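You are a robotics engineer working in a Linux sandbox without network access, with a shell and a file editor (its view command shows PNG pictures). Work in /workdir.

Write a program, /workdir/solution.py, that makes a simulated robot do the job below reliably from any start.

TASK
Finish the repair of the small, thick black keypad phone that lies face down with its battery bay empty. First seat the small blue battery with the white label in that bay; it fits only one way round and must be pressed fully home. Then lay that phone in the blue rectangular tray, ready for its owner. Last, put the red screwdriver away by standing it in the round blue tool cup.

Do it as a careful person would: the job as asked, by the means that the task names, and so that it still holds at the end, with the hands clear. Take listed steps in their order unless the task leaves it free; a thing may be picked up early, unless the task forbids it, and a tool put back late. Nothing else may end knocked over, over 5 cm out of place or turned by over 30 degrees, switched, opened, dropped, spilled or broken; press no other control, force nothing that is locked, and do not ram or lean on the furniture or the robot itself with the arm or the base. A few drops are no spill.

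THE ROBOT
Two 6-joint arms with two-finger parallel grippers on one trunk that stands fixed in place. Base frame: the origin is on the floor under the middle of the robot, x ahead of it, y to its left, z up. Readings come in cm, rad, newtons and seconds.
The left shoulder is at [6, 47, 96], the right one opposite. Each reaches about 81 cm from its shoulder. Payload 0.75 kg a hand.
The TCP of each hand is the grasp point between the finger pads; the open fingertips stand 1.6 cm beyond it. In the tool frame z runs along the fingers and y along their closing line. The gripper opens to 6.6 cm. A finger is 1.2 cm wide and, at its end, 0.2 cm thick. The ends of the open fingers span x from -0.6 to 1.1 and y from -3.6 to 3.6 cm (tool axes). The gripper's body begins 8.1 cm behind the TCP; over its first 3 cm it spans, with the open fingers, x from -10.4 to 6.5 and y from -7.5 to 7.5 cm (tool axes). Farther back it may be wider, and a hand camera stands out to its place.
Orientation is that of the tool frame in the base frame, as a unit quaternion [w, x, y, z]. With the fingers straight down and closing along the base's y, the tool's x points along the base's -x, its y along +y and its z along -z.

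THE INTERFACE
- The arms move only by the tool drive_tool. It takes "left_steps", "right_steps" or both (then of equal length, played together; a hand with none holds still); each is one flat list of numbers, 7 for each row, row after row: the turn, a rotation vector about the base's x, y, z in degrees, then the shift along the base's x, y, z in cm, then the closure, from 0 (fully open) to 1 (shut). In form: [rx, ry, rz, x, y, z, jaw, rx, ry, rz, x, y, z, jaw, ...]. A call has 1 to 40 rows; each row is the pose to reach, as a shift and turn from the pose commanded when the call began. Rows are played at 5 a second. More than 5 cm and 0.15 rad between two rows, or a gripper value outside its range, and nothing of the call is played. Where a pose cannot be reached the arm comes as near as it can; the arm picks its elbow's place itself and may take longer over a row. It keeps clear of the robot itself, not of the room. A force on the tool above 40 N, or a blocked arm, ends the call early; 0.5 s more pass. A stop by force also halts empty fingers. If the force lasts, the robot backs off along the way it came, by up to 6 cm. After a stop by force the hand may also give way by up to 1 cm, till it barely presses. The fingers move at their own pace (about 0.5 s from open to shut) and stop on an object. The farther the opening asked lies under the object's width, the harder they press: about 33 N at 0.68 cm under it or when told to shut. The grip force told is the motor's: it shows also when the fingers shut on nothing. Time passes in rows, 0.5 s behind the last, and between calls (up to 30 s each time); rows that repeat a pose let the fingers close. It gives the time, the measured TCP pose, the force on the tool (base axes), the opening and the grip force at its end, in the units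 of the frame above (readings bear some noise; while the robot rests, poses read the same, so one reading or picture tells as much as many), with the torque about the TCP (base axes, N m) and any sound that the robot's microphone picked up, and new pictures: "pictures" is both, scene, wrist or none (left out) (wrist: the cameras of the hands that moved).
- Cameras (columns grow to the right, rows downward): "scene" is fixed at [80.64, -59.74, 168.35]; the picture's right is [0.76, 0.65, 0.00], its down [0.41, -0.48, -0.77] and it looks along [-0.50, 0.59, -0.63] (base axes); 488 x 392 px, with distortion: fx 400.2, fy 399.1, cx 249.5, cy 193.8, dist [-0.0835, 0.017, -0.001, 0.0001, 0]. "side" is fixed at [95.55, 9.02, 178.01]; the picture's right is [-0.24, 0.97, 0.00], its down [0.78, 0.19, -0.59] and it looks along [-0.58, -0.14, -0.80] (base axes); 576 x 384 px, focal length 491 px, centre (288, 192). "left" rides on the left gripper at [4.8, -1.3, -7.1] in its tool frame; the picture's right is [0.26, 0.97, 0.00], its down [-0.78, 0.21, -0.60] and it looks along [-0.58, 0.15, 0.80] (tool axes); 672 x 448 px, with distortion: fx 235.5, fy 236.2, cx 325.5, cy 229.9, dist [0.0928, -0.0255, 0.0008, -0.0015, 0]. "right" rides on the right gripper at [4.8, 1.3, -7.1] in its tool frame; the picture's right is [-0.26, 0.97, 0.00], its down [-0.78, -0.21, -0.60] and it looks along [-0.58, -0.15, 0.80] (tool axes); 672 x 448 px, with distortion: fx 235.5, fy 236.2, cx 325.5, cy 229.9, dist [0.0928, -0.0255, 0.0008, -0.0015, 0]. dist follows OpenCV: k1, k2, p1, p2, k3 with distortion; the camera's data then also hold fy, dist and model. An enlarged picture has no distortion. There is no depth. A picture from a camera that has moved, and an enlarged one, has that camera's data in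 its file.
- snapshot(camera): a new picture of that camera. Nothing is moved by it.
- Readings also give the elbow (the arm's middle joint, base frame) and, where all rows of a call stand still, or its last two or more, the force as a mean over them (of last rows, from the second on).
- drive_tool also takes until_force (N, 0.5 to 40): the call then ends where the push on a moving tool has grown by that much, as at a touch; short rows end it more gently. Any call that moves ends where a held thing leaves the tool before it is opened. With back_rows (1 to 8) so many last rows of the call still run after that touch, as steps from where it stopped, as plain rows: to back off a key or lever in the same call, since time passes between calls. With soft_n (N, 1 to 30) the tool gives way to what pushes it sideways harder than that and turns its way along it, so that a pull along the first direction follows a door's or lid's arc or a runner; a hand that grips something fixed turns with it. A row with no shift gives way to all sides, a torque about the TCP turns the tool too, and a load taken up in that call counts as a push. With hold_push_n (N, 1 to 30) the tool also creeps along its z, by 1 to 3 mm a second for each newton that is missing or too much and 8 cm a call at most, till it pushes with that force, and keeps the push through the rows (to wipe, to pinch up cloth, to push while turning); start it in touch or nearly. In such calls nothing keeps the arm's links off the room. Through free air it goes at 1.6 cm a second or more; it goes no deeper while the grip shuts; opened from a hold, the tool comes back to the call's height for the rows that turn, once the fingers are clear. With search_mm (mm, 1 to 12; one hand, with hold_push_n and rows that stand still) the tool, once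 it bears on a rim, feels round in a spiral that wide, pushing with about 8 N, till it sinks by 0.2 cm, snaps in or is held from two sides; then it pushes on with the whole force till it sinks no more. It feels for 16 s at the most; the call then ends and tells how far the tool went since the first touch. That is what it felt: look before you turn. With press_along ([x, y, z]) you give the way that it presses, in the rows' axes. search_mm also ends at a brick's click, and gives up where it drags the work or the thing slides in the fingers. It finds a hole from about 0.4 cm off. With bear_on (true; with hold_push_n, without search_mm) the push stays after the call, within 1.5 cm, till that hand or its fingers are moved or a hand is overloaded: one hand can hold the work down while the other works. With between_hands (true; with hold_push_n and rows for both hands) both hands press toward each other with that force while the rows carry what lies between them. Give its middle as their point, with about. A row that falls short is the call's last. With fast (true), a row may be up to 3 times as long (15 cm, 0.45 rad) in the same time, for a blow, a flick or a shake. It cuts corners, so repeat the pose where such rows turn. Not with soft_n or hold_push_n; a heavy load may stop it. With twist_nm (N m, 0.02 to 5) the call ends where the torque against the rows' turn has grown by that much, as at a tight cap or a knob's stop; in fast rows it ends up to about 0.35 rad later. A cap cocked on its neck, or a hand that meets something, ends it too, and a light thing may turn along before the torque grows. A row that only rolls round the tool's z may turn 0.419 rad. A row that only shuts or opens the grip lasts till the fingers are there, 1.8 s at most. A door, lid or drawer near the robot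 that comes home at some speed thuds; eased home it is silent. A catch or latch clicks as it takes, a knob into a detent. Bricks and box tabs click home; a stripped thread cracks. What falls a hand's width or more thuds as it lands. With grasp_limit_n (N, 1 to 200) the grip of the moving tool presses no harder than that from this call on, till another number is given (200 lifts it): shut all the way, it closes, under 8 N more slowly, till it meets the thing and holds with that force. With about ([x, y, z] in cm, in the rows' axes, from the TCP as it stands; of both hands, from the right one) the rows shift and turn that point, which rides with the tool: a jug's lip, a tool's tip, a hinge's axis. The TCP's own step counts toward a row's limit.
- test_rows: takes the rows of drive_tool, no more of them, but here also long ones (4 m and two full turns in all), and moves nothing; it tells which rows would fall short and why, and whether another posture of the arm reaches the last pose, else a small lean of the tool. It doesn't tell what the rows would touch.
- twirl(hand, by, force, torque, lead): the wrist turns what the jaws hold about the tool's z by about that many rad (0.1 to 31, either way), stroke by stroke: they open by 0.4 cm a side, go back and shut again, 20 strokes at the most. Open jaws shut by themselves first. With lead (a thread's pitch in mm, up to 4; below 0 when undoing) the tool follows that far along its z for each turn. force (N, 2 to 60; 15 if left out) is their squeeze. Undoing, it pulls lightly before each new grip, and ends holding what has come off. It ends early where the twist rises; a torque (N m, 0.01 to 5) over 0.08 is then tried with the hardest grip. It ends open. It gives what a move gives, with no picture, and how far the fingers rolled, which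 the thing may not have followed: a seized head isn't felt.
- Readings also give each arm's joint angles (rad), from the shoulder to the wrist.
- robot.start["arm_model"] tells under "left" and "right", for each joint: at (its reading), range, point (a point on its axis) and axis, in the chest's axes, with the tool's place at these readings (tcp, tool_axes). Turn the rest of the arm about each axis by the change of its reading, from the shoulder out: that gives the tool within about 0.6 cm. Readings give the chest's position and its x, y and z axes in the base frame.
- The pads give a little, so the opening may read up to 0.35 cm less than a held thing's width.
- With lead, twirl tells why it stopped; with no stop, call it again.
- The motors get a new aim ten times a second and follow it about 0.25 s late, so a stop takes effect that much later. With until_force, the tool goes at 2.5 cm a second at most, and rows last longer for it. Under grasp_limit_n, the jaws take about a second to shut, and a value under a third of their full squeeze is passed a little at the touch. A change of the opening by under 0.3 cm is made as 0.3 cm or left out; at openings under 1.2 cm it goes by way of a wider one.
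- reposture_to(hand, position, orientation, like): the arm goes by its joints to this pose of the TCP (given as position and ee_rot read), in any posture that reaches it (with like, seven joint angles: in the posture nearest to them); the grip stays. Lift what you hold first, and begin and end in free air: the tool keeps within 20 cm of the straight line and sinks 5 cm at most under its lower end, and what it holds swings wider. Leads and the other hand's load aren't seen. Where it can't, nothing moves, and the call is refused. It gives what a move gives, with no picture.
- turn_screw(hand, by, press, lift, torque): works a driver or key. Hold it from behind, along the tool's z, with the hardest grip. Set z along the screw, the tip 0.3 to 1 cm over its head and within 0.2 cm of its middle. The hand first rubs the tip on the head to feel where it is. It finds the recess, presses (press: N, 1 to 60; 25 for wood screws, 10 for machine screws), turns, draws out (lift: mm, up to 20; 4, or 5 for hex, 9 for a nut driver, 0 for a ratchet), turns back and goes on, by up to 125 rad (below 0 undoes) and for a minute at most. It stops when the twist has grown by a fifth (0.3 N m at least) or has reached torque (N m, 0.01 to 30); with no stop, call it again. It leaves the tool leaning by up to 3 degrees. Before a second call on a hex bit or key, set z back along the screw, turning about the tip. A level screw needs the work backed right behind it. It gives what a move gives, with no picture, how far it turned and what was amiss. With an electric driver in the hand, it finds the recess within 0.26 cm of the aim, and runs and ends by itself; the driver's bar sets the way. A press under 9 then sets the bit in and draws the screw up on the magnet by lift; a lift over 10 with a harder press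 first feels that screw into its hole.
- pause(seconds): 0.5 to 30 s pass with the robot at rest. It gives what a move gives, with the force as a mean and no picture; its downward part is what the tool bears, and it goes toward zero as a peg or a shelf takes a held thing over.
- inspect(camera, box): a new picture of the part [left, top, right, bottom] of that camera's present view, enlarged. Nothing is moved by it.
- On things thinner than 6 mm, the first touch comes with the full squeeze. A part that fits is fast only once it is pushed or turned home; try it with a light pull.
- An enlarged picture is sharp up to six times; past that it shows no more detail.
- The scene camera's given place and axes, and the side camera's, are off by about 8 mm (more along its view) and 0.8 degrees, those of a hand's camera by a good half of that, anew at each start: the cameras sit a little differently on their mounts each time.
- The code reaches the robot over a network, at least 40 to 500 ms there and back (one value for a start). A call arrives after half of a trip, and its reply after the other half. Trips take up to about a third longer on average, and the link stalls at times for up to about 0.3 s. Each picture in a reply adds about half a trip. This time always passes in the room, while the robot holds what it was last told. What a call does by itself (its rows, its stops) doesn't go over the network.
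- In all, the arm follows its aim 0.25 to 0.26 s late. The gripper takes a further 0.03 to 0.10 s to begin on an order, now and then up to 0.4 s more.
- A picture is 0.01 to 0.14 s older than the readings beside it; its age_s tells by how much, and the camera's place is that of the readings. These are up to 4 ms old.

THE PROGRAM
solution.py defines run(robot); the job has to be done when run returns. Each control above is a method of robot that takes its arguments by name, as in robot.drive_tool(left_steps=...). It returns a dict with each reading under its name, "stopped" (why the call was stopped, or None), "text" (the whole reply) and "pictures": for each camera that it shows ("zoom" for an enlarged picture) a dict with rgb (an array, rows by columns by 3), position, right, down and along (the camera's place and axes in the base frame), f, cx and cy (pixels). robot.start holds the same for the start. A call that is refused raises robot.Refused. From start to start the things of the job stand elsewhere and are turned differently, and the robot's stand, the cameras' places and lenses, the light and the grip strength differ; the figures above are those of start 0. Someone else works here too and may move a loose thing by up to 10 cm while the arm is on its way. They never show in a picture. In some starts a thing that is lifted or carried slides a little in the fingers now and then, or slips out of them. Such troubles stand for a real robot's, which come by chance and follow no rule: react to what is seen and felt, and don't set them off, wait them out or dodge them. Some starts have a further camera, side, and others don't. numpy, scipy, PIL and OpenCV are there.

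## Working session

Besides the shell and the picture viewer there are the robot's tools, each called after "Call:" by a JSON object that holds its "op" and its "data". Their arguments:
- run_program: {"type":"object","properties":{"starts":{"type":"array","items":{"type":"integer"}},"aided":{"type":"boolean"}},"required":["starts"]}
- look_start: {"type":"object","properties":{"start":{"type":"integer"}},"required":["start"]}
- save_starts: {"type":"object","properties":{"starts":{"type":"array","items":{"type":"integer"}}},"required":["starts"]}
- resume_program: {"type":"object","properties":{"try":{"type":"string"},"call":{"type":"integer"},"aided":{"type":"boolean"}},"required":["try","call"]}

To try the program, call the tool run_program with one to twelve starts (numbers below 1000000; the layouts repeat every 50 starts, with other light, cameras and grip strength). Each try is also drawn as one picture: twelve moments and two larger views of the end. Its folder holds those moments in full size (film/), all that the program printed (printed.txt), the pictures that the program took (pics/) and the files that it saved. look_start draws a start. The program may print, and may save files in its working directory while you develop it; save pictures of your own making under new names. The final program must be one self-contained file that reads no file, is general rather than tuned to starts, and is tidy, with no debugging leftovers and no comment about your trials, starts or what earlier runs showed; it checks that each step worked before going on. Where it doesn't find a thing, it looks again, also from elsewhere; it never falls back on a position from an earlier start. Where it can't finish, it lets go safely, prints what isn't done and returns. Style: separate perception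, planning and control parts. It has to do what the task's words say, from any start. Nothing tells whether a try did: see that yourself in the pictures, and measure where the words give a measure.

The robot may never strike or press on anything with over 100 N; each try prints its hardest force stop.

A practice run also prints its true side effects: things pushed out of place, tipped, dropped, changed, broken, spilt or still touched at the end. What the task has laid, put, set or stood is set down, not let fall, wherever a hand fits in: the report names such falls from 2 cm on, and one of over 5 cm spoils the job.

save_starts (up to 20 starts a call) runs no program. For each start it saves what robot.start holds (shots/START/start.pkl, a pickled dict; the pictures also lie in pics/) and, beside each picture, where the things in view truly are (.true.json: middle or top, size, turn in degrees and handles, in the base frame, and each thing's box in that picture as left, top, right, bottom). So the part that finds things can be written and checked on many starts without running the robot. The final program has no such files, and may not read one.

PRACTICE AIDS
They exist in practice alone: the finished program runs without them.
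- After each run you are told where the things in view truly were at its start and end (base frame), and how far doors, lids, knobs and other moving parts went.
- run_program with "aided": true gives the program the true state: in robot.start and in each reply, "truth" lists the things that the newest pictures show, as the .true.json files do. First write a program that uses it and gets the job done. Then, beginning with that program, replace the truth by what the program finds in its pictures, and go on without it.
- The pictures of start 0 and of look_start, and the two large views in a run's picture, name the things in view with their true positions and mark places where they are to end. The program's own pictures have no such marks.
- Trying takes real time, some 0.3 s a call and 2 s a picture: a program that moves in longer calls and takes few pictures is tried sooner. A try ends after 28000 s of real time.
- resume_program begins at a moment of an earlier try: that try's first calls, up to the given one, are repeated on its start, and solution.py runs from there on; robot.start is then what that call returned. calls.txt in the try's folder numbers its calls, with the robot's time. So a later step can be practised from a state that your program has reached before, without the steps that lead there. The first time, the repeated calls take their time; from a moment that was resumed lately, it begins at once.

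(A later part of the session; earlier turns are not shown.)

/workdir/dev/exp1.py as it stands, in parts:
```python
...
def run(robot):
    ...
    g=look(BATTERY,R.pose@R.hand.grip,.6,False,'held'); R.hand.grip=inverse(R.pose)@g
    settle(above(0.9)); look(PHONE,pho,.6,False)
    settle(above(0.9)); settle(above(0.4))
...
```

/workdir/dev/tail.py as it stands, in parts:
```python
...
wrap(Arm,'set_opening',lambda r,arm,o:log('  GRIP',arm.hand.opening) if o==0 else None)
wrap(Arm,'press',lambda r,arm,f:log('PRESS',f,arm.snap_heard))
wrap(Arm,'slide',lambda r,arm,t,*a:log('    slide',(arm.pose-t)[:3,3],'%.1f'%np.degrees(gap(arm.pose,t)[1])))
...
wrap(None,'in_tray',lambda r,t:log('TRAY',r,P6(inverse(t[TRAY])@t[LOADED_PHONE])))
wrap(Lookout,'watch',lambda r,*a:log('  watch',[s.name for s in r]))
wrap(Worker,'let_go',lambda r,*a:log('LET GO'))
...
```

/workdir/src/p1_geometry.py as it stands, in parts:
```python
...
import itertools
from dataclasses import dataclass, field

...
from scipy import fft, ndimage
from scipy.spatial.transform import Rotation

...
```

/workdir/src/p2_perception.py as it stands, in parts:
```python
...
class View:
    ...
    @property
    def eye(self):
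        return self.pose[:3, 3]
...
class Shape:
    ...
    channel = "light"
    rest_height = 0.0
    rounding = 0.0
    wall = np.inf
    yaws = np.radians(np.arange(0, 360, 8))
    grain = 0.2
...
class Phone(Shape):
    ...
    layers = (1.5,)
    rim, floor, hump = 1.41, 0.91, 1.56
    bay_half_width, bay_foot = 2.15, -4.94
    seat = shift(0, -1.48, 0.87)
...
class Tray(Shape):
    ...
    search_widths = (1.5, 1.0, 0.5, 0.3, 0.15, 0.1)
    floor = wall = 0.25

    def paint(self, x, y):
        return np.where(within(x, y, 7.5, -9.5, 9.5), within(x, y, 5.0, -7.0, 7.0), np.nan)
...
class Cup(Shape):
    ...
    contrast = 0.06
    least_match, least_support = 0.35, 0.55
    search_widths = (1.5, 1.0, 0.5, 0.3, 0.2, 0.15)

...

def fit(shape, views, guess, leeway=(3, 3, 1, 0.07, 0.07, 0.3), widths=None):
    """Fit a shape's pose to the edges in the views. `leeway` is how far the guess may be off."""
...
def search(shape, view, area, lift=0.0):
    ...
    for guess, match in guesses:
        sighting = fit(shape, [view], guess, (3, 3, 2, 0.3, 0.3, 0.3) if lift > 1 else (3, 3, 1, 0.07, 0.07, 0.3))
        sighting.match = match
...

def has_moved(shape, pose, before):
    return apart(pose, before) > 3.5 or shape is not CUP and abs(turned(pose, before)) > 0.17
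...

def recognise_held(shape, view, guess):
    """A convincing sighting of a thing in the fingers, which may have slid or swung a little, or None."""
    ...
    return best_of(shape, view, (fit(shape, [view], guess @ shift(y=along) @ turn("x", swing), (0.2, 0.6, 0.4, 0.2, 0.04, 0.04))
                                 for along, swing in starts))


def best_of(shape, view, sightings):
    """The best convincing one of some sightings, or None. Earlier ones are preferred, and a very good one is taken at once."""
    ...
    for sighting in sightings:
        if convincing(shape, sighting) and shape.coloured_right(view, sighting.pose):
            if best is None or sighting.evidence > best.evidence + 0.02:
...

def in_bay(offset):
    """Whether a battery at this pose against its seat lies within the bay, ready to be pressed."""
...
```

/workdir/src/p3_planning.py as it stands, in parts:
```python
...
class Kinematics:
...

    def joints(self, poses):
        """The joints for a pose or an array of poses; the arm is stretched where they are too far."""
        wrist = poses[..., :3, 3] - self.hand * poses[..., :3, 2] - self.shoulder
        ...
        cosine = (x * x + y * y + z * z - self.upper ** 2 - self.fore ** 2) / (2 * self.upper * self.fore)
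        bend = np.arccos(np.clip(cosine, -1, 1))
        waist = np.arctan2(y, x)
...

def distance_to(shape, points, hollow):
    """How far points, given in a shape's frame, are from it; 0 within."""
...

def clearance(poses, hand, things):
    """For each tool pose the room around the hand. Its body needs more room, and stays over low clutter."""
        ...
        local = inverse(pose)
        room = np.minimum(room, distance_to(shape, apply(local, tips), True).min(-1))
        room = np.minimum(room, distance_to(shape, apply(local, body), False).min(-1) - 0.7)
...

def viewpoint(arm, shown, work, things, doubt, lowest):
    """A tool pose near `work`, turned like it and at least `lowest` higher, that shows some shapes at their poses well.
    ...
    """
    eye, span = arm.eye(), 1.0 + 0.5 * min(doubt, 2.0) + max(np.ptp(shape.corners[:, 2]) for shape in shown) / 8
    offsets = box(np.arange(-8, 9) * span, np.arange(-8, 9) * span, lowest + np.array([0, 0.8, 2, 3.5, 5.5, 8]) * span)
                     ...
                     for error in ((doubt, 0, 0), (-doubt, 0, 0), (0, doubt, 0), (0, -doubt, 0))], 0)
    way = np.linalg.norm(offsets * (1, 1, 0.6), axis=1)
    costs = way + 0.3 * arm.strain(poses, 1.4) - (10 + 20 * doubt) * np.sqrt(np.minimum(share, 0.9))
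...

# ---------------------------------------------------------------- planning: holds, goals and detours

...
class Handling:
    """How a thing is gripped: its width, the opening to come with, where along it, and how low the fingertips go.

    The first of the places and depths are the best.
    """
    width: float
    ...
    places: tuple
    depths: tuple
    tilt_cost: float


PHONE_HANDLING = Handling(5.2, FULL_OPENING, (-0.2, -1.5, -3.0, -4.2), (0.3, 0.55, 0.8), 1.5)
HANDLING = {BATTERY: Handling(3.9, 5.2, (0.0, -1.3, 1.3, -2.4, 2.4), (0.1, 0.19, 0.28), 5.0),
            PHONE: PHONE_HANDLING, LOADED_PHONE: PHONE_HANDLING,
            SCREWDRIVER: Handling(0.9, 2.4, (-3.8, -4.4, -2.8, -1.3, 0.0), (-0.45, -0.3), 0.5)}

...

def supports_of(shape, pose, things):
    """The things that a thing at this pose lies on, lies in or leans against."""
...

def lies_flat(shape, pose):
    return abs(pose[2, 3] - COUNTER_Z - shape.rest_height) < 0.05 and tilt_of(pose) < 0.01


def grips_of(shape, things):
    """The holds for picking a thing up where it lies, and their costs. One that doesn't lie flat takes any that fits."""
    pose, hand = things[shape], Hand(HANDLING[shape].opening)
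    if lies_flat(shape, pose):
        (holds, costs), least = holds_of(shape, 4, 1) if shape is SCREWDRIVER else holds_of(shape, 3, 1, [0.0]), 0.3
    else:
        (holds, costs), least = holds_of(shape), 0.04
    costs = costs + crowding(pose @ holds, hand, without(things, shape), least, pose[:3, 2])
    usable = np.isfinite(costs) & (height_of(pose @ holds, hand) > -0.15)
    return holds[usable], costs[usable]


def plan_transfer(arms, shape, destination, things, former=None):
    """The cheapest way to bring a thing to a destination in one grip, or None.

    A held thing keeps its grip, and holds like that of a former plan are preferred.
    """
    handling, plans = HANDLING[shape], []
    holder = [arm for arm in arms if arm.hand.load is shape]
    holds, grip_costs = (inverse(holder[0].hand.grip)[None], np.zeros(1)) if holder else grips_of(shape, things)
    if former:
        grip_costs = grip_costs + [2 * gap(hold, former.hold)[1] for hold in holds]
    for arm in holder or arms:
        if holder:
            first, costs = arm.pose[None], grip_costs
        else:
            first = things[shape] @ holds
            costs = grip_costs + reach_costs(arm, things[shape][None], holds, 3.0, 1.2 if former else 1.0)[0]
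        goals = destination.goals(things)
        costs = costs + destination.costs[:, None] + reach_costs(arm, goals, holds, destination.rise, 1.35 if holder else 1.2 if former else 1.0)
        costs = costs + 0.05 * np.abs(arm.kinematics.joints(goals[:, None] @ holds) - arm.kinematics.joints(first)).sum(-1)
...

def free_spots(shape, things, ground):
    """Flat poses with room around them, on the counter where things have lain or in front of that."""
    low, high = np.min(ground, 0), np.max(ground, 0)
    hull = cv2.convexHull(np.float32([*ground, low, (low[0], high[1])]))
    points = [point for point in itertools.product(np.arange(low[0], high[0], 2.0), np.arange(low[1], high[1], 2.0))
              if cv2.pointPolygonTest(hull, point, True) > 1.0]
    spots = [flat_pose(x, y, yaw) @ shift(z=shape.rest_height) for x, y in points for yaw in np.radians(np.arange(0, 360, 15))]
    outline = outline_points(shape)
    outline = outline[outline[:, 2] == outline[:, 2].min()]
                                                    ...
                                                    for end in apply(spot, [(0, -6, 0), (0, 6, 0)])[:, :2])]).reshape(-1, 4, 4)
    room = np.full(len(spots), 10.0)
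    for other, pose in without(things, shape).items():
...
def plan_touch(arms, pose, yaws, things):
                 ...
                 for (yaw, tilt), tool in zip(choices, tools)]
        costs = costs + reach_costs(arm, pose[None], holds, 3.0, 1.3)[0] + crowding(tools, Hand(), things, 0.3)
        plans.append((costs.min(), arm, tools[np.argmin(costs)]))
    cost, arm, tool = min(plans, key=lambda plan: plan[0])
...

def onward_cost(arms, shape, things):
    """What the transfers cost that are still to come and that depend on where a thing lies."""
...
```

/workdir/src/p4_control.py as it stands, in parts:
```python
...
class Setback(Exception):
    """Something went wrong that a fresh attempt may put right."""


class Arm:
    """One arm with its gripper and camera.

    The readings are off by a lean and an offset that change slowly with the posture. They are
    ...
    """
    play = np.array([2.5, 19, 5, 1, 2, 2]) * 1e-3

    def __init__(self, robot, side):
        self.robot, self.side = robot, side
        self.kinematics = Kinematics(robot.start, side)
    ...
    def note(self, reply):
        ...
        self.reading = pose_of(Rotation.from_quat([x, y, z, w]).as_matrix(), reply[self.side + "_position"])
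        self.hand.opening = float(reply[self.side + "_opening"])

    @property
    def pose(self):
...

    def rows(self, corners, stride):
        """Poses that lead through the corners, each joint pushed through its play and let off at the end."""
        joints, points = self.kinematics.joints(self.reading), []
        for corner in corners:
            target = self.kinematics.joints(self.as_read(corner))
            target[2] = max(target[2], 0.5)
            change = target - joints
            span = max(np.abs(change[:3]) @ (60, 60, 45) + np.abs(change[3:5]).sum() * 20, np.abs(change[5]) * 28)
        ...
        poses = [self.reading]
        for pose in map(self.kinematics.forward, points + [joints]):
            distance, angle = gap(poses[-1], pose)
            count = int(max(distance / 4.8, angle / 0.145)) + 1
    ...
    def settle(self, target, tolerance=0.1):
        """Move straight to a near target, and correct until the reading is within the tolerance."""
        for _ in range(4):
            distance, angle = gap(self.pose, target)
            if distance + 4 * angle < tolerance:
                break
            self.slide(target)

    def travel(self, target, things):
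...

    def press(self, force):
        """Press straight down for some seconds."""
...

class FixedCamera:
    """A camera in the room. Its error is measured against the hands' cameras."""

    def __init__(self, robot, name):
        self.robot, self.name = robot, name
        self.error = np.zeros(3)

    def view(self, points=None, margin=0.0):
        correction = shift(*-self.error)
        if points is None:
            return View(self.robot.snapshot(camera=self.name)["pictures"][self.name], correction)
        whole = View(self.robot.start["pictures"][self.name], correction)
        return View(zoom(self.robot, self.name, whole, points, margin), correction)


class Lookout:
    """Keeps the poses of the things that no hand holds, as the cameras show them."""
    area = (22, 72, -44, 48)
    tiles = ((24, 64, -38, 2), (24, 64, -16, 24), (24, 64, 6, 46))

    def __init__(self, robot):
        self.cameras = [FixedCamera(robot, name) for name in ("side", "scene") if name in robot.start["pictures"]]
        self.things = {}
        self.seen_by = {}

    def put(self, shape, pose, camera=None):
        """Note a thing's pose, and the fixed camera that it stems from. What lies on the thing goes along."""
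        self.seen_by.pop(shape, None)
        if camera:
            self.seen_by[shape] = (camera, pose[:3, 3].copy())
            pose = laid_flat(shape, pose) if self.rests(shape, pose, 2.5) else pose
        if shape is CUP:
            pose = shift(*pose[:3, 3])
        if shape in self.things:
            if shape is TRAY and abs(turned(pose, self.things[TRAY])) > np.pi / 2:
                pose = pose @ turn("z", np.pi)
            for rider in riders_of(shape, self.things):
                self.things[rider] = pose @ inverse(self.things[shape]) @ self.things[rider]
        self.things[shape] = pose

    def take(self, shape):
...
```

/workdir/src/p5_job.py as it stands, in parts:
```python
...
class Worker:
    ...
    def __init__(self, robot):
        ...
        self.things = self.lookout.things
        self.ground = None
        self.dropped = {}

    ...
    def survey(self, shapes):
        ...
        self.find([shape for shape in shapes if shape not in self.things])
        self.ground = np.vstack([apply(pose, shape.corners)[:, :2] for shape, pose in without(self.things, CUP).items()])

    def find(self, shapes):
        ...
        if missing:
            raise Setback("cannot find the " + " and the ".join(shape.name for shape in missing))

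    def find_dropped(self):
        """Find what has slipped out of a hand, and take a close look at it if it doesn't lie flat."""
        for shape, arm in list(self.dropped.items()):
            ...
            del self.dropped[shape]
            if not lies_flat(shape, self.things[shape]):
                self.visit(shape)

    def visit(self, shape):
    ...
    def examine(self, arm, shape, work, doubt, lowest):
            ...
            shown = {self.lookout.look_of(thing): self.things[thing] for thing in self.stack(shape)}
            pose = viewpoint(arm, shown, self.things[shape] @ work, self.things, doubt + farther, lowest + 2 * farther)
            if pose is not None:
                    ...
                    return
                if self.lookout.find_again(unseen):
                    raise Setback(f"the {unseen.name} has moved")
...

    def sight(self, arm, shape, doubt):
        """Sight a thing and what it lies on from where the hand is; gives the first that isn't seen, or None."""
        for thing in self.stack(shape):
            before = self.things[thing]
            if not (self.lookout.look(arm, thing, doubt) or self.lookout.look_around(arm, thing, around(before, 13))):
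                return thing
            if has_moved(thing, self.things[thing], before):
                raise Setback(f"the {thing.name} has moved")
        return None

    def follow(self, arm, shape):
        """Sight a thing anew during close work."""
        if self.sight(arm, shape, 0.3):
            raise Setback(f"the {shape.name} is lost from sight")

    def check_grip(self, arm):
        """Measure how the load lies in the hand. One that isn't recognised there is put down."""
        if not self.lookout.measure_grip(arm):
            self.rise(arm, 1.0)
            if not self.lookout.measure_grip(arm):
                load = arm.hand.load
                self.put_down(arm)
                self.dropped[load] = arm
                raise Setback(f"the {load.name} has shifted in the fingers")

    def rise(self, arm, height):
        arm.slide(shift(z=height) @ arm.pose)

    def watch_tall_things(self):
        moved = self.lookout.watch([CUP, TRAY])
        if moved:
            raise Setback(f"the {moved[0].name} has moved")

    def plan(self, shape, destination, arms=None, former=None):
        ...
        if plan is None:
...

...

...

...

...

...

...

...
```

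```bash
cd /workdir; mkdir -p dev/bak && cp -r src dev/bak/src_016 && cd dev && python - <<'E'
from edit import Edit
e=Edit('p1_geometry.py')
e.rep("import dataclass, field","import dataclass")
e.rep("from scipy.spatial.transform","from scipy.spatial import ConvexHull\nfrom scipy.spatial.transform")
e.save()

e=Edit('p2_perception.py')
e.rep('''    rest_height = 0.0
    rounding = 0.0
''','''    rest_height = 0.0
    may_lean = True
    rounding = 0.0
''')
e.rep('''    floor = wall = 0.25
''','''    floor = wall = 0.25
    may_lean = False
''')
e.rep('''    least_match, least_support = 0.35, 0.55
''','''    may_lean = False
    least_match, least_support = 0.35, 0.7
''')
e.rep('''    rim, floor, hump = 1.41, 0.91, 1.56
''','''    rim, floor, hump = 1.41, 0.91, 1.56
''')
e.rep('''def fit(shape, views, guess, leeway=(3, 3, 1, 0.07, 0.07, 0.3), widths=None):''','''LYING, LEANING = (3, 3, 1, 0.07, 0.07, 0.3), (3, 3, 2, 0.3, 0.3, 0.3)


def fit(shape, views, guess, leeway, widths=None):''')
e.rep("(3, 3, 2, 0.3, 0.3, 0.3) if lift > 1 else (3, 3, 1, 0.07, 0.07, 0.3))","LEANING if lift > 1 else LYING)")
e.span("def has_moved(","def recognise_held(",'''def like(shape, pose, other):
    """Of the poses in which a thing looks the same, the one that is nearest to another."""
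    if shape is CUP:
        return pose @ turn("z", -turned(pose, other))
    return pose @ turn("z", np.pi) if shape is TRAY and abs(turned(pose, other)) > np.pi / 2 else pose


def has_moved(shape, pose, before, distance=3.5):
    return apart(pose, before) > distance or abs(turned(like(shape, pose, before), before)) > 0.19


def convincing(shape, sighting, doubt=1.0):
    """The less of a thing is seen and the less is known of its place, the better its edges have to match."""
    return sighting.seen > 0.2 and sighting.support >= shape.least_support + 0.3 * min(doubt, 1) * max(0.8 - sighting.seen, 0)


def recognise(shape, view, guess, doubt):
    """A convincing sighting of a thing that is expected within `doubt` of a pose, or None."""
    angle = 0.02 + 0.03 * doubt
    leeway = (doubt + 0.3, doubt + 0.3, 0.2 + 0.4 * doubt, angle, angle, 3 * angle)

    def sightings():
        yield fit(shape, [view], guess, leeway)
        for start in [guess] + scan(shape, view, guess, doubt + 0.6, 0.0 if shape is CUP else 2 * angle):
            yield fit(shape, [view], start, leeway, shape.search_widths[2:])
        if doubt >= 1:
            yield from search(shape, view, around(guess, doubt + 2.0), guess[2, 3] - COUNTER_Z - shape.rest_height)

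    def leaning():
        for pitch, roll in ((0, 0), (0.3, 0), (-0.3, 0), (0, 0.4), (0, -0.4)) if shape.may_lean and doubt >= 1 else ():
            yield fit(shape, [view], guess @ turn("x", pitch) @ turn("y", roll), LEANING)

    return best_of(shape, view, sightings(), doubt) or best_of(shape, view, leaning(), doubt)


''')
e.rep('''                                 for along, swing in starts))


def best_of(shape, view, sightings):''','''                                 for along, swing in starts), 1.0)


def best_of(shape, view, sightings, doubt):''')
e.rep("if convincing(shape, sighting) and","if convincing(shape, sighting, doubt) and")
e.rep("def convincing(shape, sighting, doubt=1.0)","def convincing(shape, sighting, doubt)")
e.save()

e=Edit('p3_planning.py')
e.rep('''    def joints(self, poses):
        """The joints for a pose or an array of poses; the arm is stretched where they are too far."""''','''    def joints(self, poses, least_bend=0.0):
        """The joints for a pose or an array of poses; where they are too far, the arm points at them."""''')
e.rep("bend = np.arccos(np.clip(cosine, -1, 1))","bend = np.arccos(np.clip(cosine, -1, np.cos(least_bend)))")
e.rep('''def clearance(poses, hand, things):''','''def clearance(poses, hand, things, hollow=True):''')
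e.rep("distance_to(shape, apply(local, tips), True)","distance_to(shape, apply(local, tips), hollow)")
e.rep('''def distance_to(shape, points, hollow):''','''class Ground:
    """The part of the counter that is known to be there and free: where the things lay at first, and in front of that."""

    def __init__(self, things):
        points = np.vstack([apply(pose, shape.corners)[:, :2] for shape, pose in things.items() if shape is not CUP])
        self.low, self.high = points.min(0), points.max(0)
        self.sides = ConvexHull([*points, self.low, (self.low[0], self.high[1])]).equations

    def outside(self, points):
        """How far points are outside of it; below 0 within."""
        return (points[..., :2] @ self.sides[:, :2].T + self.sides[:, 2]).max(-1)


def distance_to(shape, points, hollow):''')
e.span("def viewpoint(","    eye, span",'''def viewpoint(arm, shown, work, things, ground, doubt, lowest):
    """A tool pose near `work`, turned like it and at least `lowest` higher, that shows some shapes at their poses well.

    The greater the doubt about their place, the more a full view counts against the way to go.
    A load is kept low and over the counter.
    """
''')
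e.span("    way = np.linalg.norm(offsets * (1, 1, 0.6)","# ---------------------------------------------------------------- planning: holds",'''    costs = np.linalg.norm(offsets * (1, 1, 2.0 if arm.hand.load else 0.6), axis=1) + 0.3 * arm.strain(poses, 1.4)
    costs += 60 * np.maximum(min(0.25 + 0.22 * doubt, 0.8) - share, 0) - (10 + 20 * doubt) * np.sqrt(np.minimum(share, 0.9))
    if arm.hand.load:
        middle = (work @ arm.hand.grip)[:3, 3]
        costs[ground.outside(middle + offsets) > max(ground.outside(middle), -3.0)] = np.inf
    for index in np.argsort(costs)[:600]:
        high_enough = np.hypot(*offsets[index, :2]) < 4 or height_of(poses[index], arm.hand) > 2.2
        if np.isfinite(costs[index]) and high_enough and clearance(poses[index], arm.hand, things, False) > 0.3 + 0.6 * doubt:
            return poses[index]
    return None


''')
e.rep('''    """How a thing is gripped: its width, the opening to come with, where along it, and how low the fingertips go.

    The first of the places and depths are the best.
    """''','''    """How a thing is gripped: its width, the opening to come with, where along it, and how low the fingertips go.

    The first of the places and depths are the best; with the fingertips over `shallowest` a grip is unsafe.
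    """''')
e.rep('''    depths: tuple
''','''    depths: tuple
    shallowest: float
''')
e.rep("(0.3, 0.55, 0.8), 1.5)","(0.3, 0.5, 0.7), 0.95, 1.5)")
e.rep("(0.1, 0.19, 0.28), 5.0)","(0.1, 0.19, 0.28), 0.7, 5.0)")
e.rep("(-0.45, -0.3), 0.5)","(-0.45, -0.3), 0.3, 0.5)")
e.span("def supports_of(","def grips_of(",'''def lies_flat(shape, pose):
    return abs(pose[2, 3] - COUNTER_Z - shape.rest_height) < 1e-3 and tilt_of(pose) < 1e-3


def near(points, things, distance):
    """The things that are, seen from above, at most so far from some of these points."""
    return [shape for shape, pose in things.items()
            if distance_to(shape, apply(inverse(pose), points * (1, 1, 0)), False).min() <= distance]


def supports_of(shape, pose, things):
    """The things that a thing at this pose lies on, lies in or leans against."""
    if lies_flat(shape, pose) or not shape.may_lean:
        return []
    points = apply(pose, outline_points(shape) * (0.7 if tilt_of(pose) < 0.13 else 1.1))
    return near(points, without(things, shape, BATTERY, SCREWDRIVER), 0.0)


def riders_of(shape, things):
    return [other for other, pose in things.items() if shape in supports_of(other, pose, things)]


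def neighbours_of(shape, things):
    return near(apply(things[shape], outline_points(shape)), without(things, shape), 2.5)


def is_stuck(shape, things):
    """Whether a thing has to be dragged free before a grip: there is no room for one, or a thin thing leans."""
    pose = things[shape]
    leans = tilt_of(pose) > 0.13 and apply(pose, shape.corners)[:, 2].min() < COUNTER_Z + 0.45
    return shape is BATTERY and leans or not len(grips_of(shape, things)[0])


''')
e.span("def free_spots(","    room = np.full(len(spots)",'''def free_spots(shape, things, ground):
    """Flat poses on the ground with room around them, and what each costs."""
    spots = np.array([flat_pose(x, y, yaw) @ shift(z=shape.rest_height) for x, y, yaw in itertools.product(
        *(np.arange(low, high, 2.0) for low, high in zip(ground.low + 0.6, ground.high)), np.radians(np.arange(0, 360, 15)))])
    spots = spots[(ground.outside(spots[:, :3, 3]) < -2.0) & (ground.outside(carried(spots, box([0], (-6, 6), [0]))).max(-1) < 1.0)]
    outline = outline_points(shape)
    outline = outline[outline[:, 2] == outline[:, 2].min()]
''')
e.rep("crowding(tools, Hand(), things, 0.3)\n        plans","crowding(tools, Hand(1.0), things, 0.3)\n        plans")
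e.rep('''def onward_cost(''','''def dragging_spot(shape, pose):
    """Where to put a fingertip on a thing to drag it: on its top, toward its low side if it leans."""
    corners = apply(pose, shape.corners[shape.corners[:, 2] == shape.corners[:, 2].max()])
    weights = 1 + np.tanh(corners[:, 2].mean() - corners[:, 2]) / 3
    return shift(*np.average(corners, 0, weights)) @ turn("z", yaw_of(pose))


def plan_drag(arm, tool, shape, things, ground):
    """A short, level shift that gives a thing the most room without running it into another."""
    headings, lengths = np.radians(np.arange(0, 360, 15)), np.arange(0, 10.1, 0.5)
    shifts = lengths[:, None] * np.stack([np.cos(headings), np.sin(headings), 0 * headings], -1)[:, None]
    outline = apply(things[shape], outline_points(shape))
    foot = outline[outline[:, 2] < outline[:, 2].min() + 0.3]
    points, room = outline * (1, 1, 0) + shifts[:, :, None], 10.0
    for other, pose in without(things, shape).items():
        inside = other is TRAY and distance_to(other, apply(inverse(pose), foot), False).max() == 0
        room = np.minimum(room, distance_to(other, apply(inverse(pose), points), inside))
    overlap, lack = np.maximum(0.4 - room, 0).mean(-1), np.maximum(3.0 - room, 0)
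    tools = np.tile(tool, (*shifts.shape[:2], 1, 1))
    tools[..., :3, 3] += shifts
    costs = lengths + 3 * lack.max(-1) + 8 * lack.mean(-1) + np.minimum(arm.strain(tools, 1.4), 30)
    costs += 3 * np.maximum(ground.outside(things[shape][:3, 3] + shifts) + 3, 0)
    costs += 50 * (np.logical_or.accumulate(overlap > overlap[:, :1] + 0.005, axis=1) | (lengths < 1.5))
    return shifts[np.unravel_index(np.argmin(costs), costs.shape)]


def onward_cost(''')
e.save()

e=Edit('p4_control.py')
e.rep('''    """Something went wrong that a fresh attempt may put right."""
''','''    """Something went wrong that a fresh attempt may put right."""


class Lost(Setback):
    """A thing was not found anywhere."""
''')
e.rep('''    play = np.array([2.5, 19, 5, 1, 2, 2]) * 1e-3
''','''    play = np.array([2.5, 19, 5, 1, 2, 2]) * 1e-3
    sag = np.array([0, 26, 0, 0, 0, 0]) * 1e-3
    least_bend = 0.5
''')
e.rep('''        self.hand.opening = float(reply[self.side + "_opening"])
''','''        self.hand.opening = float(reply[self.side + "_opening"])
        self.bears_on = reply[self.side + "_wrist_force"][2] > 15
''')
e.span("    def rows(","            change = target",'''    def rows(self, corners, stride):
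        """Poses that lead through the corners, each joint pushed through its play and let off at the end, less the arm's sag."""
        start = joints = self.kinematics.joints(self.reading)
        points = []
        for corner in corners:
            target = self.kinematics.joints(self.as_read(corner), self.least_bend)
''')
e.rep('''        for pose in map(self.kinematics.forward, points + [joints]):
''','''        for point in points + [joints]:
            pose = self.kinematics.forward(point - self.sag * (np.sin(point) - np.sin(start)))
''')
e.rep('''correct until the reading is within the tolerance."""''','''correct until the reading is within the tolerance or the hand bears on something."""''')
e.rep('''            if distance + 4 * angle < tolerance:
                break
            self.slide(target)
''','''            if distance + 4 * angle < tolerance or self.bears_on and target[2, 3] < self.pose[2, 3]:
                break
            self.slide(target)
''')
e.span("    def press(","    def eye(",'''    def press(self, force, way=np.zeros(3)):
        """Press straight down for some seconds, then go along a level way while pressing on."""
        stroke = between(self.reading, shift(*way) @ self.reading, int(np.linalg.norm(way) / 0.4) + 1)
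        self.drive([self.reading] * 14 + stroke, hold_push_n=force, press_along=[0, 0, -1])

''')
e.span("class FixedCamera:",None,'''class FixedCamera:
    """A camera in the room. It remembers where it saw things that no hand has touched since.

    Its offset is measured against the first sighting of such a thing by a hand's camera.
    """

    def __init__(self, robot, name):
        self.robot, self.name = robot, name
        self.seen, self.offset = {}, None

    def view(self, points=None, margin=0.0):
        if points is None:
            return View(self.robot.snapshot(camera=self.name)["pictures"][self.name])
        return View(zoom(self.robot, self.name, View(self.robot.start["pictures"][self.name]), points, margin))

    def view_of(self, area):
        return self.view(box(area[:2], area[2:], (COUNTER_Z, COUNTER_Z + 4)))

    def corrected(self, pose):
        return pose if self.offset is None else shift(*self.offset) @ pose


class Lookout:
    """Keeps the poses of the things that no hand holds, as the cameras show them."""
    area = (22, 72, -44, 48)
    tiles = ((24, 64, -38, 2), (24, 64, -16, 24), (24, 64, 6, 46))

    def __init__(self, robot):
        self.cameras = [FixedCamera(robot, name) for name in ("side", "scene") if name in robot.start["pictures"]]
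        self.things = {}

    def put(self, shape, pose):
        """Note a thing's pose. What lies on the thing goes along."""
        if shape in self.things:
            pose = like(shape, pose, self.things[shape])
            for rider in riders_of(shape, self.things):
                self.things[rider] = pose @ inverse(self.things[shape]) @ self.things[rider]
        self.things[shape] = pose

    def touch(self, shape):
        """Note that a thing may have been shifted or turned."""
        for camera in self.cameras:
            camera.seen.pop(shape, None)

    def take(self, shape):
        """Strike a thing off; gives its pose."""
        self.touch(shape)
        return self.things.pop(shape)

    def witness(self, shape, pose):
        """The fixed camera that saw a thing at about this pose, or None."""
        return next((camera for camera in self.cameras
                     if shape in camera.seen and not has_moved(shape, pose, camera.corrected(camera.seen[shape]), 4.5)), None)

    def rests(self, shape, pose):
        """Whether a thing seen at this pose lies on the bare counter."""
        if not shape.may_lean or self.witness(shape, pose) and lies_flat(shape, self.things[shape]) and tilt_of(pose) < 0.2:
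            return True
        level = abs(pose[2, 3] - COUNTER_Z - shape.rest_height) < 2.3 and tilt_of(pose) < 0.13
        return level and not supports_of(shape, pose, self.things)

    def put_as_seen(self, shape, pose):
        self.put(shape, laid_flat(shape, pose) if self.rests(shape, pose) else pose)

    def look_of(self, shape):
        return PHONE_BACK if shape is PHONE and riders_of(PHONE, self.things) else shape

    def spot(self, shape, view, area, enlarged):
        """Search a view for a thing; gives the first likely pose that an enlarged picture bears out, or None."""
        for lift in (0.0, 1.4, 3.0) if shape.may_lean and shape in self.things else (0.0,):
            for candidate in search(self.look_of(shape), view, area, lift)[:2]:
                if candidate.support > 0.6 * shape.least_support:
                    sighting = recognise(self.look_of(shape), enlarged(apply(candidate.pose, shape.corners), 2.5), candidate.pose, 2.0)
                    if sighting:
                        return sighting.pose
        return None

    def note(self, camera, shape, pose):
        """Note a fixed camera's sighting."""
        self.touch(shape)
        self.put_as_seen(shape, camera.corrected(pose))
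        camera.seen[shape] = pose

    def find(self, shapes):
        """Search the fixed cameras' pictures: where the things last were, whole, and in parts. Gives those not found."""
        missing = list(shapes)
        last = [around(self.things[shape], 14) for shape in shapes if shape in self.things]
        for area, camera in itertools.product((*last, self.area, *self.tiles), self.cameras):
            view = missing and (camera.view() if area is self.area else camera.view_of(area))
            for shape in list(missing):
                pose = self.spot(shape, view, area, camera.view)
                if pose is not None:
                    self.note(camera, shape, pose)
                    missing.remove(shape)
        return missing

    def watch(self, shape):
        """Look for a thing with the fixed cameras around where it was; gives the camera that sees it, and its pose there."""
        area = around(self.things[shape], 13)
        for camera in sorted(self.cameras, key=lambda camera: shape not in camera.seen):
            pose = self.spot(shape, camera.view_of(area), area, camera.view)
            if pose is not None:
                return camera, pose
        return None, None

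    def was_moved(self, shape):
        """Whether a fixed camera shows a thing at another place than before; that place is noted."""
        camera, pose = self.watch(shape)
        moved = camera and (has_moved(shape, pose, camera.seen[shape], 1.5) if shape in camera.seen
                            else has_moved(shape, camera.corrected(pose), self.things[shape], 4.5))
        if moved:
            self.note(camera, shape, pose)
        return bool(moved)

    def sighting(self, arm, shape, doubt):
        guess = self.things[shape]
        return recognise(self.look_of(shape), self.covered(arm.view(apply(guess, shape.corners), doubt + 0.4), arm, shape), guess, doubt)

    def look(self, arm, shape, doubt):
        """Sight a thing with a hand's camera where it is expected; tells whether it was seen."""
        sighting = self.sighting(arm, shape, doubt)
        if sighting:
            self.accept(arm, shape, sighting.pose)
        return sighting is not None

    def glance(self, arm, shape, doubt):
        """Sight a thing on the side, as far as it shows, and learn nothing else from it."""
        sighting = self.sighting(arm, shape, doubt)
        if sighting:
            self.put_as_seen(shape, sighting.pose)

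    def look_around(self, arm, shape, area):
        """Search all of a hand camera's picture for a thing; tells whether it was seen."""
        def view(*part):
            return self.covered(arm.view(*part), arm, None)

        pose = self.spot(shape, view(), area, view)
        if pose is not None:
            self.accept(arm, shape, pose)
        return pose is not None

    def covered(self, view, arm, shape):
        """The view with what the hand's load covers marked as hidden, and what lies on the thing."""
        if arm.hand.load:
            view.hide(apply(arm.pose @ arm.hand.grip, arm.hand.load.corners))
        for rider in riders_of(shape, self.things):
            view.hide(apply(self.things[rider], rider.corners))
        return view

    def measure_grip(self, arm):
        """Measure how the load lies in the hand; tells whether it was seen."""
        load, expected = arm.hand.load, arm.pose @ arm.hand.grip
        sighting = recognise_held(load, arm.view(apply(expected, load.corners), 1.0), expected)
        if sighting:
            arm.hand.grip = inverse(arm.pose) @ sighting.pose
        return sighting is not None

    def accept(self, arm, shape, seen):
        """Note a hand camera's sighting, and learn from it the errors of the arm and of the fixed camera."""
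        camera = self.witness(shape, seen)
        if self.rests(shape, seen):
            rotation, level = arm.levelled(seen, yaw_of(like(shape, camera.seen[shape], seen)) if camera else None)
            seen = laid_flat(shape, level)
            arm.lean, arm.offset = rotation @ arm.lean, arm.offset + (seen - level)[:3, 3]
        self.put(shape, seen)
        if camera and camera.offset is None:
            camera.offset = (seen - camera.seen[shape])[:3, 3] * (1, 1, 0)
            for other in without(camera.seen, shape):
                self.things[other] = camera.corrected(self.things[other])
''')
e.save()

e=Edit('p5_job.py')
e.rep('''        self.ground = np.vstack([apply(pose, shape.corners)[:, :2] for shape, pose in without(self.things, CUP).items()])
''','''        self.ground = Ground(self.things)
''')
e.rep('''        self.ground = None
''','''        self.ground = self.errors_at_grip = None
''')
e.rep('''raise Setback("cannot find the "''','''raise Lost("cannot find the "''')
e.rep('''if it doesn't lie flat."""''','''if it isn't flat and by itself."""''')
e.rep('''            if not lies_flat(shape, self.things[shape]):
                self.visit(shape)
''','''            if not lies_flat(shape, self.things[shape]) or neighbours_of(shape, self.things):
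                self.visit(shape)
''')
e.rep('''self.things, doubt + farther, lowest + 2 * farther)''','''self.things, self.ground, doubt + farther, lowest + 2 * farther)''')
e.rep("if self.lookout.find_again(unseen):","if self.lookout.was_moved(unseen):")
e.span("    def sight(","    def follow(",'''    def sight(self, arm, shape, doubt):
        """Sight what a thing lies on, the thing and its neighbours; gives the first of the former that isn't seen, or None."""
        stack = self.stack(shape)
        for thing in stack:
            before = self.things[thing]
            if not (self.lookout.look(arm, thing, doubt) or self.lookout.look_around(arm, thing, around(before, 13))):
                return thing
            if has_moved(thing, self.things[thing], before):
                raise Setback(f"the {thing.name} has moved")
        for thing in neighbours_of(shape, self.things):
            if thing not in stack and doubt > 0.5:
                self.lookout.glance(arm, thing, doubt)
        return None

''')
e.span("    def check_grip(","    def plan(",'''    def check_grip(self, arm):
        """Measure how the load lies in the hand. One that isn't recognised there, or has slid too far, is put down."""
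        load = arm.hand.load
        seen = self.lookout.measure_grip(arm)
        if not seen:
            self.rise(arm, 1.0)
            seen = self.lookout.measure_grip(arm)
        if not seen or apply(inverse(arm.hand.grip), FINGERTIP)[2] > HANDLING[load].shallowest:
            self.put_down(arm)
            self.dropped[load] = arm
            raise Setback(f"the {load.name} has shifted in the fingers")

    def rise(self, arm, height):
        arm.slide(shift(z=height) @ arm.pose)

    def watch(self, *shapes):
        for shape in shapes:
            if self.lookout.was_moved(shape):
                raise Setback(f"the {shape.name} has moved")

''')
e.rep('''        self.watch_tall_things()
        hold = self.plan''','''        self.watch(CUP, TRAY)
        hold = self.plan''')
e.rep('''        if abs(arm.hand.opening - handling.width + 0.1) > 0.45:
            raise Setback(f"the grip missed the {shape.name}")
''','''        self.lookout.touch(shape)
        if abs(arm.hand.opening - handling.width + 0.1) > 0.45:
            self.dropped[shape] = arm
            raise Setback(f"the grip missed the {shape.name}")
        self.errors_at_grip = arm.lean, arm.offset
''')
e.span("    def put_on_counter(","    def put_down(",'''    def put_on_counter(self, arm, spot):
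        shape = arm.hand.load
        arm.lean, arm.offset = self.errors_at_grip
        arm.travel(shift(z=2.5) @ spot @ inverse(arm.hand.grip), self.things)
        self.lookout.measure_grip(arm)
        arm.settle(shift(z=0.8) @ spot @ inverse(arm.hand.grip), 0.4)
        arm.settle(shift(z=0.2) @ spot @ inverse(arm.hand.grip), 0.25)
        self.let_go(arm, 1.4)
        self.lookout.put(shape, laid_flat(shape, self.things[shape]))
        self.rise(arm, 3.0)

''')
e.span("    def move_within_reach(","    def drop_useless_grip(",'''    def drag(self, shape):
        """Draw a thing away from its neighbours with the shut fingers' tips on its top."""
        spot = dragging_spot(shape, self.things[shape])
        arm, tool = self.reach(spot, np.radians(np.arange(0, 360, 30)), without(self.things, shape))
        self.examine(arm, shape, inverse(self.things[shape]) @ tool, 0.8, 2.5)
        tool = shift(*(dragging_spot(shape, self.things[shape]) - spot)[:3, 3]) @ tool
        way = plan_drag(arm, tool, shape, self.things, self.ground)
        arm.set_opening(0.0)
        arm.settle(shift(z=2.5) @ tool, 0.4)
        arm.settle(shift(z=0.5) @ tool, 0.25)
        arm.press(3, way)
        self.lookout.put(shape, laid_flat(shape, shift(*way) @ self.lookout.take(shape)))
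        self.dropped[shape] = arm
        self.rise(arm, 5.0)
        arm.set_opening(FULL_OPENING)
        self.find_dropped()

    def free(self, shape):
        for _ in range(2):
            if not self.holder(shape) and is_stuck(shape, self.things):
                self.drag(shape)

    def move_within_reach(self, shape):
        """Bring a thing to a better spot first, if what is to be done with it is hard or impossible where it lies."""
        direct = onward_cost(self.arms, shape, self.things)
        if direct > 4.5:
            spot, cost = plan_detour(self.arms, shape, self.things, self.ground)
            if cost + 1.0 < direct:
                self.pick_up(shape, on_counter(spot))
                self.put_on_counter(self.holder(shape), spot)
            elif np.isinf(direct) and shape is not PHONE:
                self.drag(shape)

''')
e.rep('''        if not self.holder(shape):
            self.move_within_reach(shape)
''','''        if not self.holder(shape):
            self.free(shape)
            self.move_within_reach(shape)
''')
e.span("        if worker.holder(BATTERY):\n            self.lay_in_bay","        self.press_home()",'''        if worker.holder(BATTERY):
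            self.lay_in_bay(worker.holder(BATTERY))
        elif not over_bay(against_seat(self.things)):
            worker.free(BATTERY)
            if BATTERY not in riders_of(PHONE, self.things):
                worker.move_within_reach(PHONE)
            self.lay_in_bay(worker.take(BATTERY))
        elif not in_bay(against_seat(self.things)):
            if is_stuck(BATTERY, self.things):
                self.slide_into_bay()
            else:
                self.lay_in_bay(worker.take(BATTERY))
''')
e.s=e.s.replace("def over_bay(rise)","def above(rise)").replace("over_bay(0.","above(0.").replace("over_bay(rise)","above(rise)")
e.rep('''        before = measure()
''','''        before = measure()
        self.lookout.touch(PHONE)
''')
e.rep('''            worker.examine(arm, TRAY, goal @ inverse(arm.hand.grip), doubt, lowest)
''','''            worker.examine(arm, TRAY, goal @ inverse(arm.hand.grip), doubt, lowest)
''')
e.span("    def stand_screwdriver(","    def clear_hands(",'''    def stand_screwdriver(self):
        worker = self.worker
        beside_cup = SCREWDRIVER in worker.dropped and apart(self.things[SCREWDRIVER], self.things[CUP]) < 9
        if not (beside_cup and self.seen_in_cup()):
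            worker.find_dropped()
            self.lower_into_cup(worker.take(SCREWDRIVER))
            if not self.seen_in_cup():
                raise Setback("the screwdriver is not in the cup")

    def lower_into_cup(self, arm):
        worker = self.worker
        for doubt in (2.5, 1.0):
            goal = worker.plan(SCREWDRIVER, IN_CUP).goal
            worker.examine(arm, CUP, goal @ inverse(arm.hand.grip), doubt, 2.0)
            worker.check_grip(arm)
        goal = worker.plan(SCREWDRIVER, IN_CUP).goal

        def above(rise):
            return shift(z=rise) @ self.things[CUP] @ goal @ inverse(arm.hand.grip)

        arm.travel(above(IN_CUP.rise), self.things)
        worker.watch(CUP)
        self.lookout.measure_grip(arm)
        arm.settle(above(IN_CUP.rise), 0.7)
        arm.slide(above(2.5), 2.5)
        self.lookout.look(arm, CUP, 0.5)
        arm.settle(above(0.0), 0.35)
        worker.let_go(arm, 3.0)
        worker.dropped[SCREWDRIVER] = arm
        arm.slide(shift(z=1.5) @ arm.pose @ shift(z=-8))

    def seen_in_cup(self):
        self.clear_hands()
        camera, cup = self.lookout.watch(CUP)
        return bool(camera) and red_in_cup(camera.view(apply(cup, CUP.corners), 1.0), cup) > 0.6

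''')
e.rep('''            print("setback:", setback)
''','''            print("setback:", setback)
            if isinstance(trouble, Lost) and isinstance(setback, Lost):
                break
''')
e.s=e.s.replace("repair.seat_battery, 10","repair.seat_battery, 14").replace("repair.lay_phone, 10","repair.lay_phone, 14").replace("repair.stand_screwdriver, 10","repair.stand_screwdriver, 14")
e.save()

e=Edit('p2_perception.py')
e.rep('''def in_bay(offset):''','''def over_bay(offset):
    """Whether a battery at this pose against its seat lies the right way round, with most of it over the bay."""
    return abs(offset[0, 3]) < 1.2 and abs(offset[1, 3]) < 0.6 and abs(turned(offset, np.eye(4))) < 0.4


def in_bay(offset):''')
e.save()
E
python - <<'E'
s=open('/workdir/dev/tail.py').read()
s=s.replace("wrap(Lookout,'watch',lambda r,*a:log('  watch',[s.name for s in r]))","wrap(Lookout,'was_moved',lambda r,l,s:log('  watch',[s.name] if r else []))\nwrap(None,'plan_drag',lambda r,arm,tool,shape,things,g:log('DRAG',shape.name,r,P6(things[shape]),'tilt %.0f'%np.degrees(tilt_of(things[shape]))))")
s=s.replace("lambda r,arm,f:log('PRESS',f,arm.snap_heard)","lambda r,arm,f,*a:log('PRESS',f,arm.snap_heard,'h %.2f'%height_of(arm.pose,arm.hand))")
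open('/workdir/dev/tail.py','w').write(s)
E
cd /workdir; dev/build.sh dev/tail.py; cat dev/t_plan.py; cat dev/t_coarse.py
```

```text
from lib import *
from common import *
class A:
    def __init__(s,start,side): s.side=side; s.kinematics=Kinematics(start,side); s.hand=Hand()
    def strain(s,p,slack=1.0): return s.kinematics.strain(p,slack)
def desc(p):
    if p is None: return 'none'
    h=p.hold; tip=apply(h,FINGERTIP); tilt=-np.degrees(np.arcsin(h[2,0]))
    return '%s %.1f y%.1f t%.0f'%(p.arm.side[0],p.cost,tip[1],tilt)
def layout(s):
    t=truth(s); T={sh:true_pose(t,sh) for sh in (BATTERY,PHONE,TRAY,CUP,SCREWDRIVER)}
    if T[BATTERY] is None: T[BATTERY]=flat_pose(49,-13,-np.pi/2)
    return T
if __name__=='__main__':
  d=load(0); arms=[A(d,x) for x in ('left','right')]
  for s in range(int(sys.argv[1]),int(sys.argv[2])):
    T=layout(s); t0=time.time()
    ground=np.vstack([apply(p,sh.corners)[:,:2] for sh,p in T.items() if sh is not CUP])
    out='%d: '%s
    direct=onward_cost(arms,PHONE,T); spot,c=plan_detour(arms,PHONE,T,ground)
    out+='direct %.1f detour %.1f '%(direct,c)
    if c+1<direct:
        out+='[%s to (%.0f,%.0f,%.0f)] '%(desc(plan_transfer(arms,PHONE,on_counter(spot),T)),*spot[:2,3],np.degrees(yaw_of(spot))); T[PHONE]=spot
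    out+='bat[%s] pho[%s] '%(desc(plan_transfer(arms,BATTERY,IN_BAY,T)),desc(plan_transfer(arms,PHONE,IN_TRAY,T)))
    T=without(T,PHONE,BATTERY)
    direct=onward_cost(arms,SCREWDRIVER,T); spot,c=plan_detour(arms,SCREWDRIVER,T,ground)
    out+='| direct %.1f detour %.1f '%(direct,c)
    if c+1.5<direct:
        out+='[%s to (%.0f,%.0f,%.0f)] '%(desc(plan_transfer(arms,SCREWDRIVER,on_counter(spot),T)),*spot[:2,3],np.degrees(yaw_of(spot))); T[SCREWDRIVER]=spot
    p=plan_transfer(arms,SCREWDRIVER,IN_CUP,T)
    out+='scr[%s]'%desc(p)
    if p: out+=' tool %.0f'%np.degrees(np.arccos(-(p.goal@p.hold)[2,2]))
    print(out,'%.0fs'%(time.time()-t0),flush=True)
from lib import *
from common import *
from multiprocessing import Pool
def one(s):
    d=load(s); t=truth(s); out=[]
    for cam in ('scene','side'):
        v=View(d['pictures'][cam])
        for sh in (BATTERY,PHONE,TRAY,CUP,SCREWDRIVER):
            P=true_pose(t,sh); t0=time.time()
            r=search(sh,v,(22,72,-42,42)); res=[]
            for x in r:
                e=np.linalg.norm((x.pose-P)[:2,3]) if P is not None else -1
                a=(np.degrees(yaw_of(x.pose)-yaw_of(P))+180)%360-180 if P is not None else 0
                if sh is TRAY: a=(a+90)%180-90
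                if sh is CUP: a=0
                res.append((e,a,x.match,x.support,x.pose[2,3]-90-sh.rest_height,np.degrees(tilt_of(x.pose))))
            out.append((s,cam,sh.name,res,time.time()-t0))
    return out
if __name__=='__main__':
    cv2.setNumThreads(1)
    with Pool(2) as p: O=sum(p.map(one,starts()[:int(sys.argv[1])]),[])
    pickle.dump(O,open('coarse.pkl','wb'))
    for n in NAMES:
        o=[x for x in O if x[2]==n]
        good=lambda r:r[0]<3.5 and abs(r[1])<15
        top=[x[3][0] for x in o if x[3] and good(x[3][0])]; bad=[r for x in o for r in x[3] if r[0]>3.5]
        print(n,'top ok',len(top),'/',len(o),'time %.2f'%np.mean([x[4] for x in o]),'err',np.percentile([r[0] for r in top],[50,100]),'match',np.percentile([r[2] for r in top],[0,10,50]),'support',np.percentile([r[3] for r in top],[0,10,50]),'| false match',np.percentile([r[2] for r in bad]or[0],[50,100]),'support',np.percentile([r[3] for r in bad]or[0],[50,100]))
        print('    fails:',[(x[0],x[1][:2],np.round(x[3][0][:4],1).tolist() if x[3] else None) for x in o if not(x[3] and good(x[3][0]))][:14])
```

```bash
cd /workdir; ls; ls dev src; wc -l src/*.py solution.py
```

```text
__pycache__
dev
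pics
runs
shots
solution.py
src
start0
dev:
bak
base0.py
bat_cal.pkl
build.sh
cal_bat.py
cal_cup.py
cal_fing.py
cal_ph.py
cal_phone.py
cal_phone2.py
calib.py
coarse.pkl
common.py
edit.py
exp1.py
kin.py
layouts.py
lg.sh
lib.py
m.png
mont.py
motion0.py
phone_cal.pkl
phone_cal2.pkl
plot.py
rep.py
sv.py
t_coarse.py
t_plan.py
t_sag.py
t_views.py
tail.py
tail0.py
vis.py

src:
p1_geometry.py
p2_perception.py
p3_planning.py
p4_control.py
p5_job.py
    94 src/p1_geometry.py
   623 src/p2_perception.py
   460 src/p3_planning.py
   329 src/p4_control.py
   457 src/p5_job.py
  2034 solution.py
  3997 total
```

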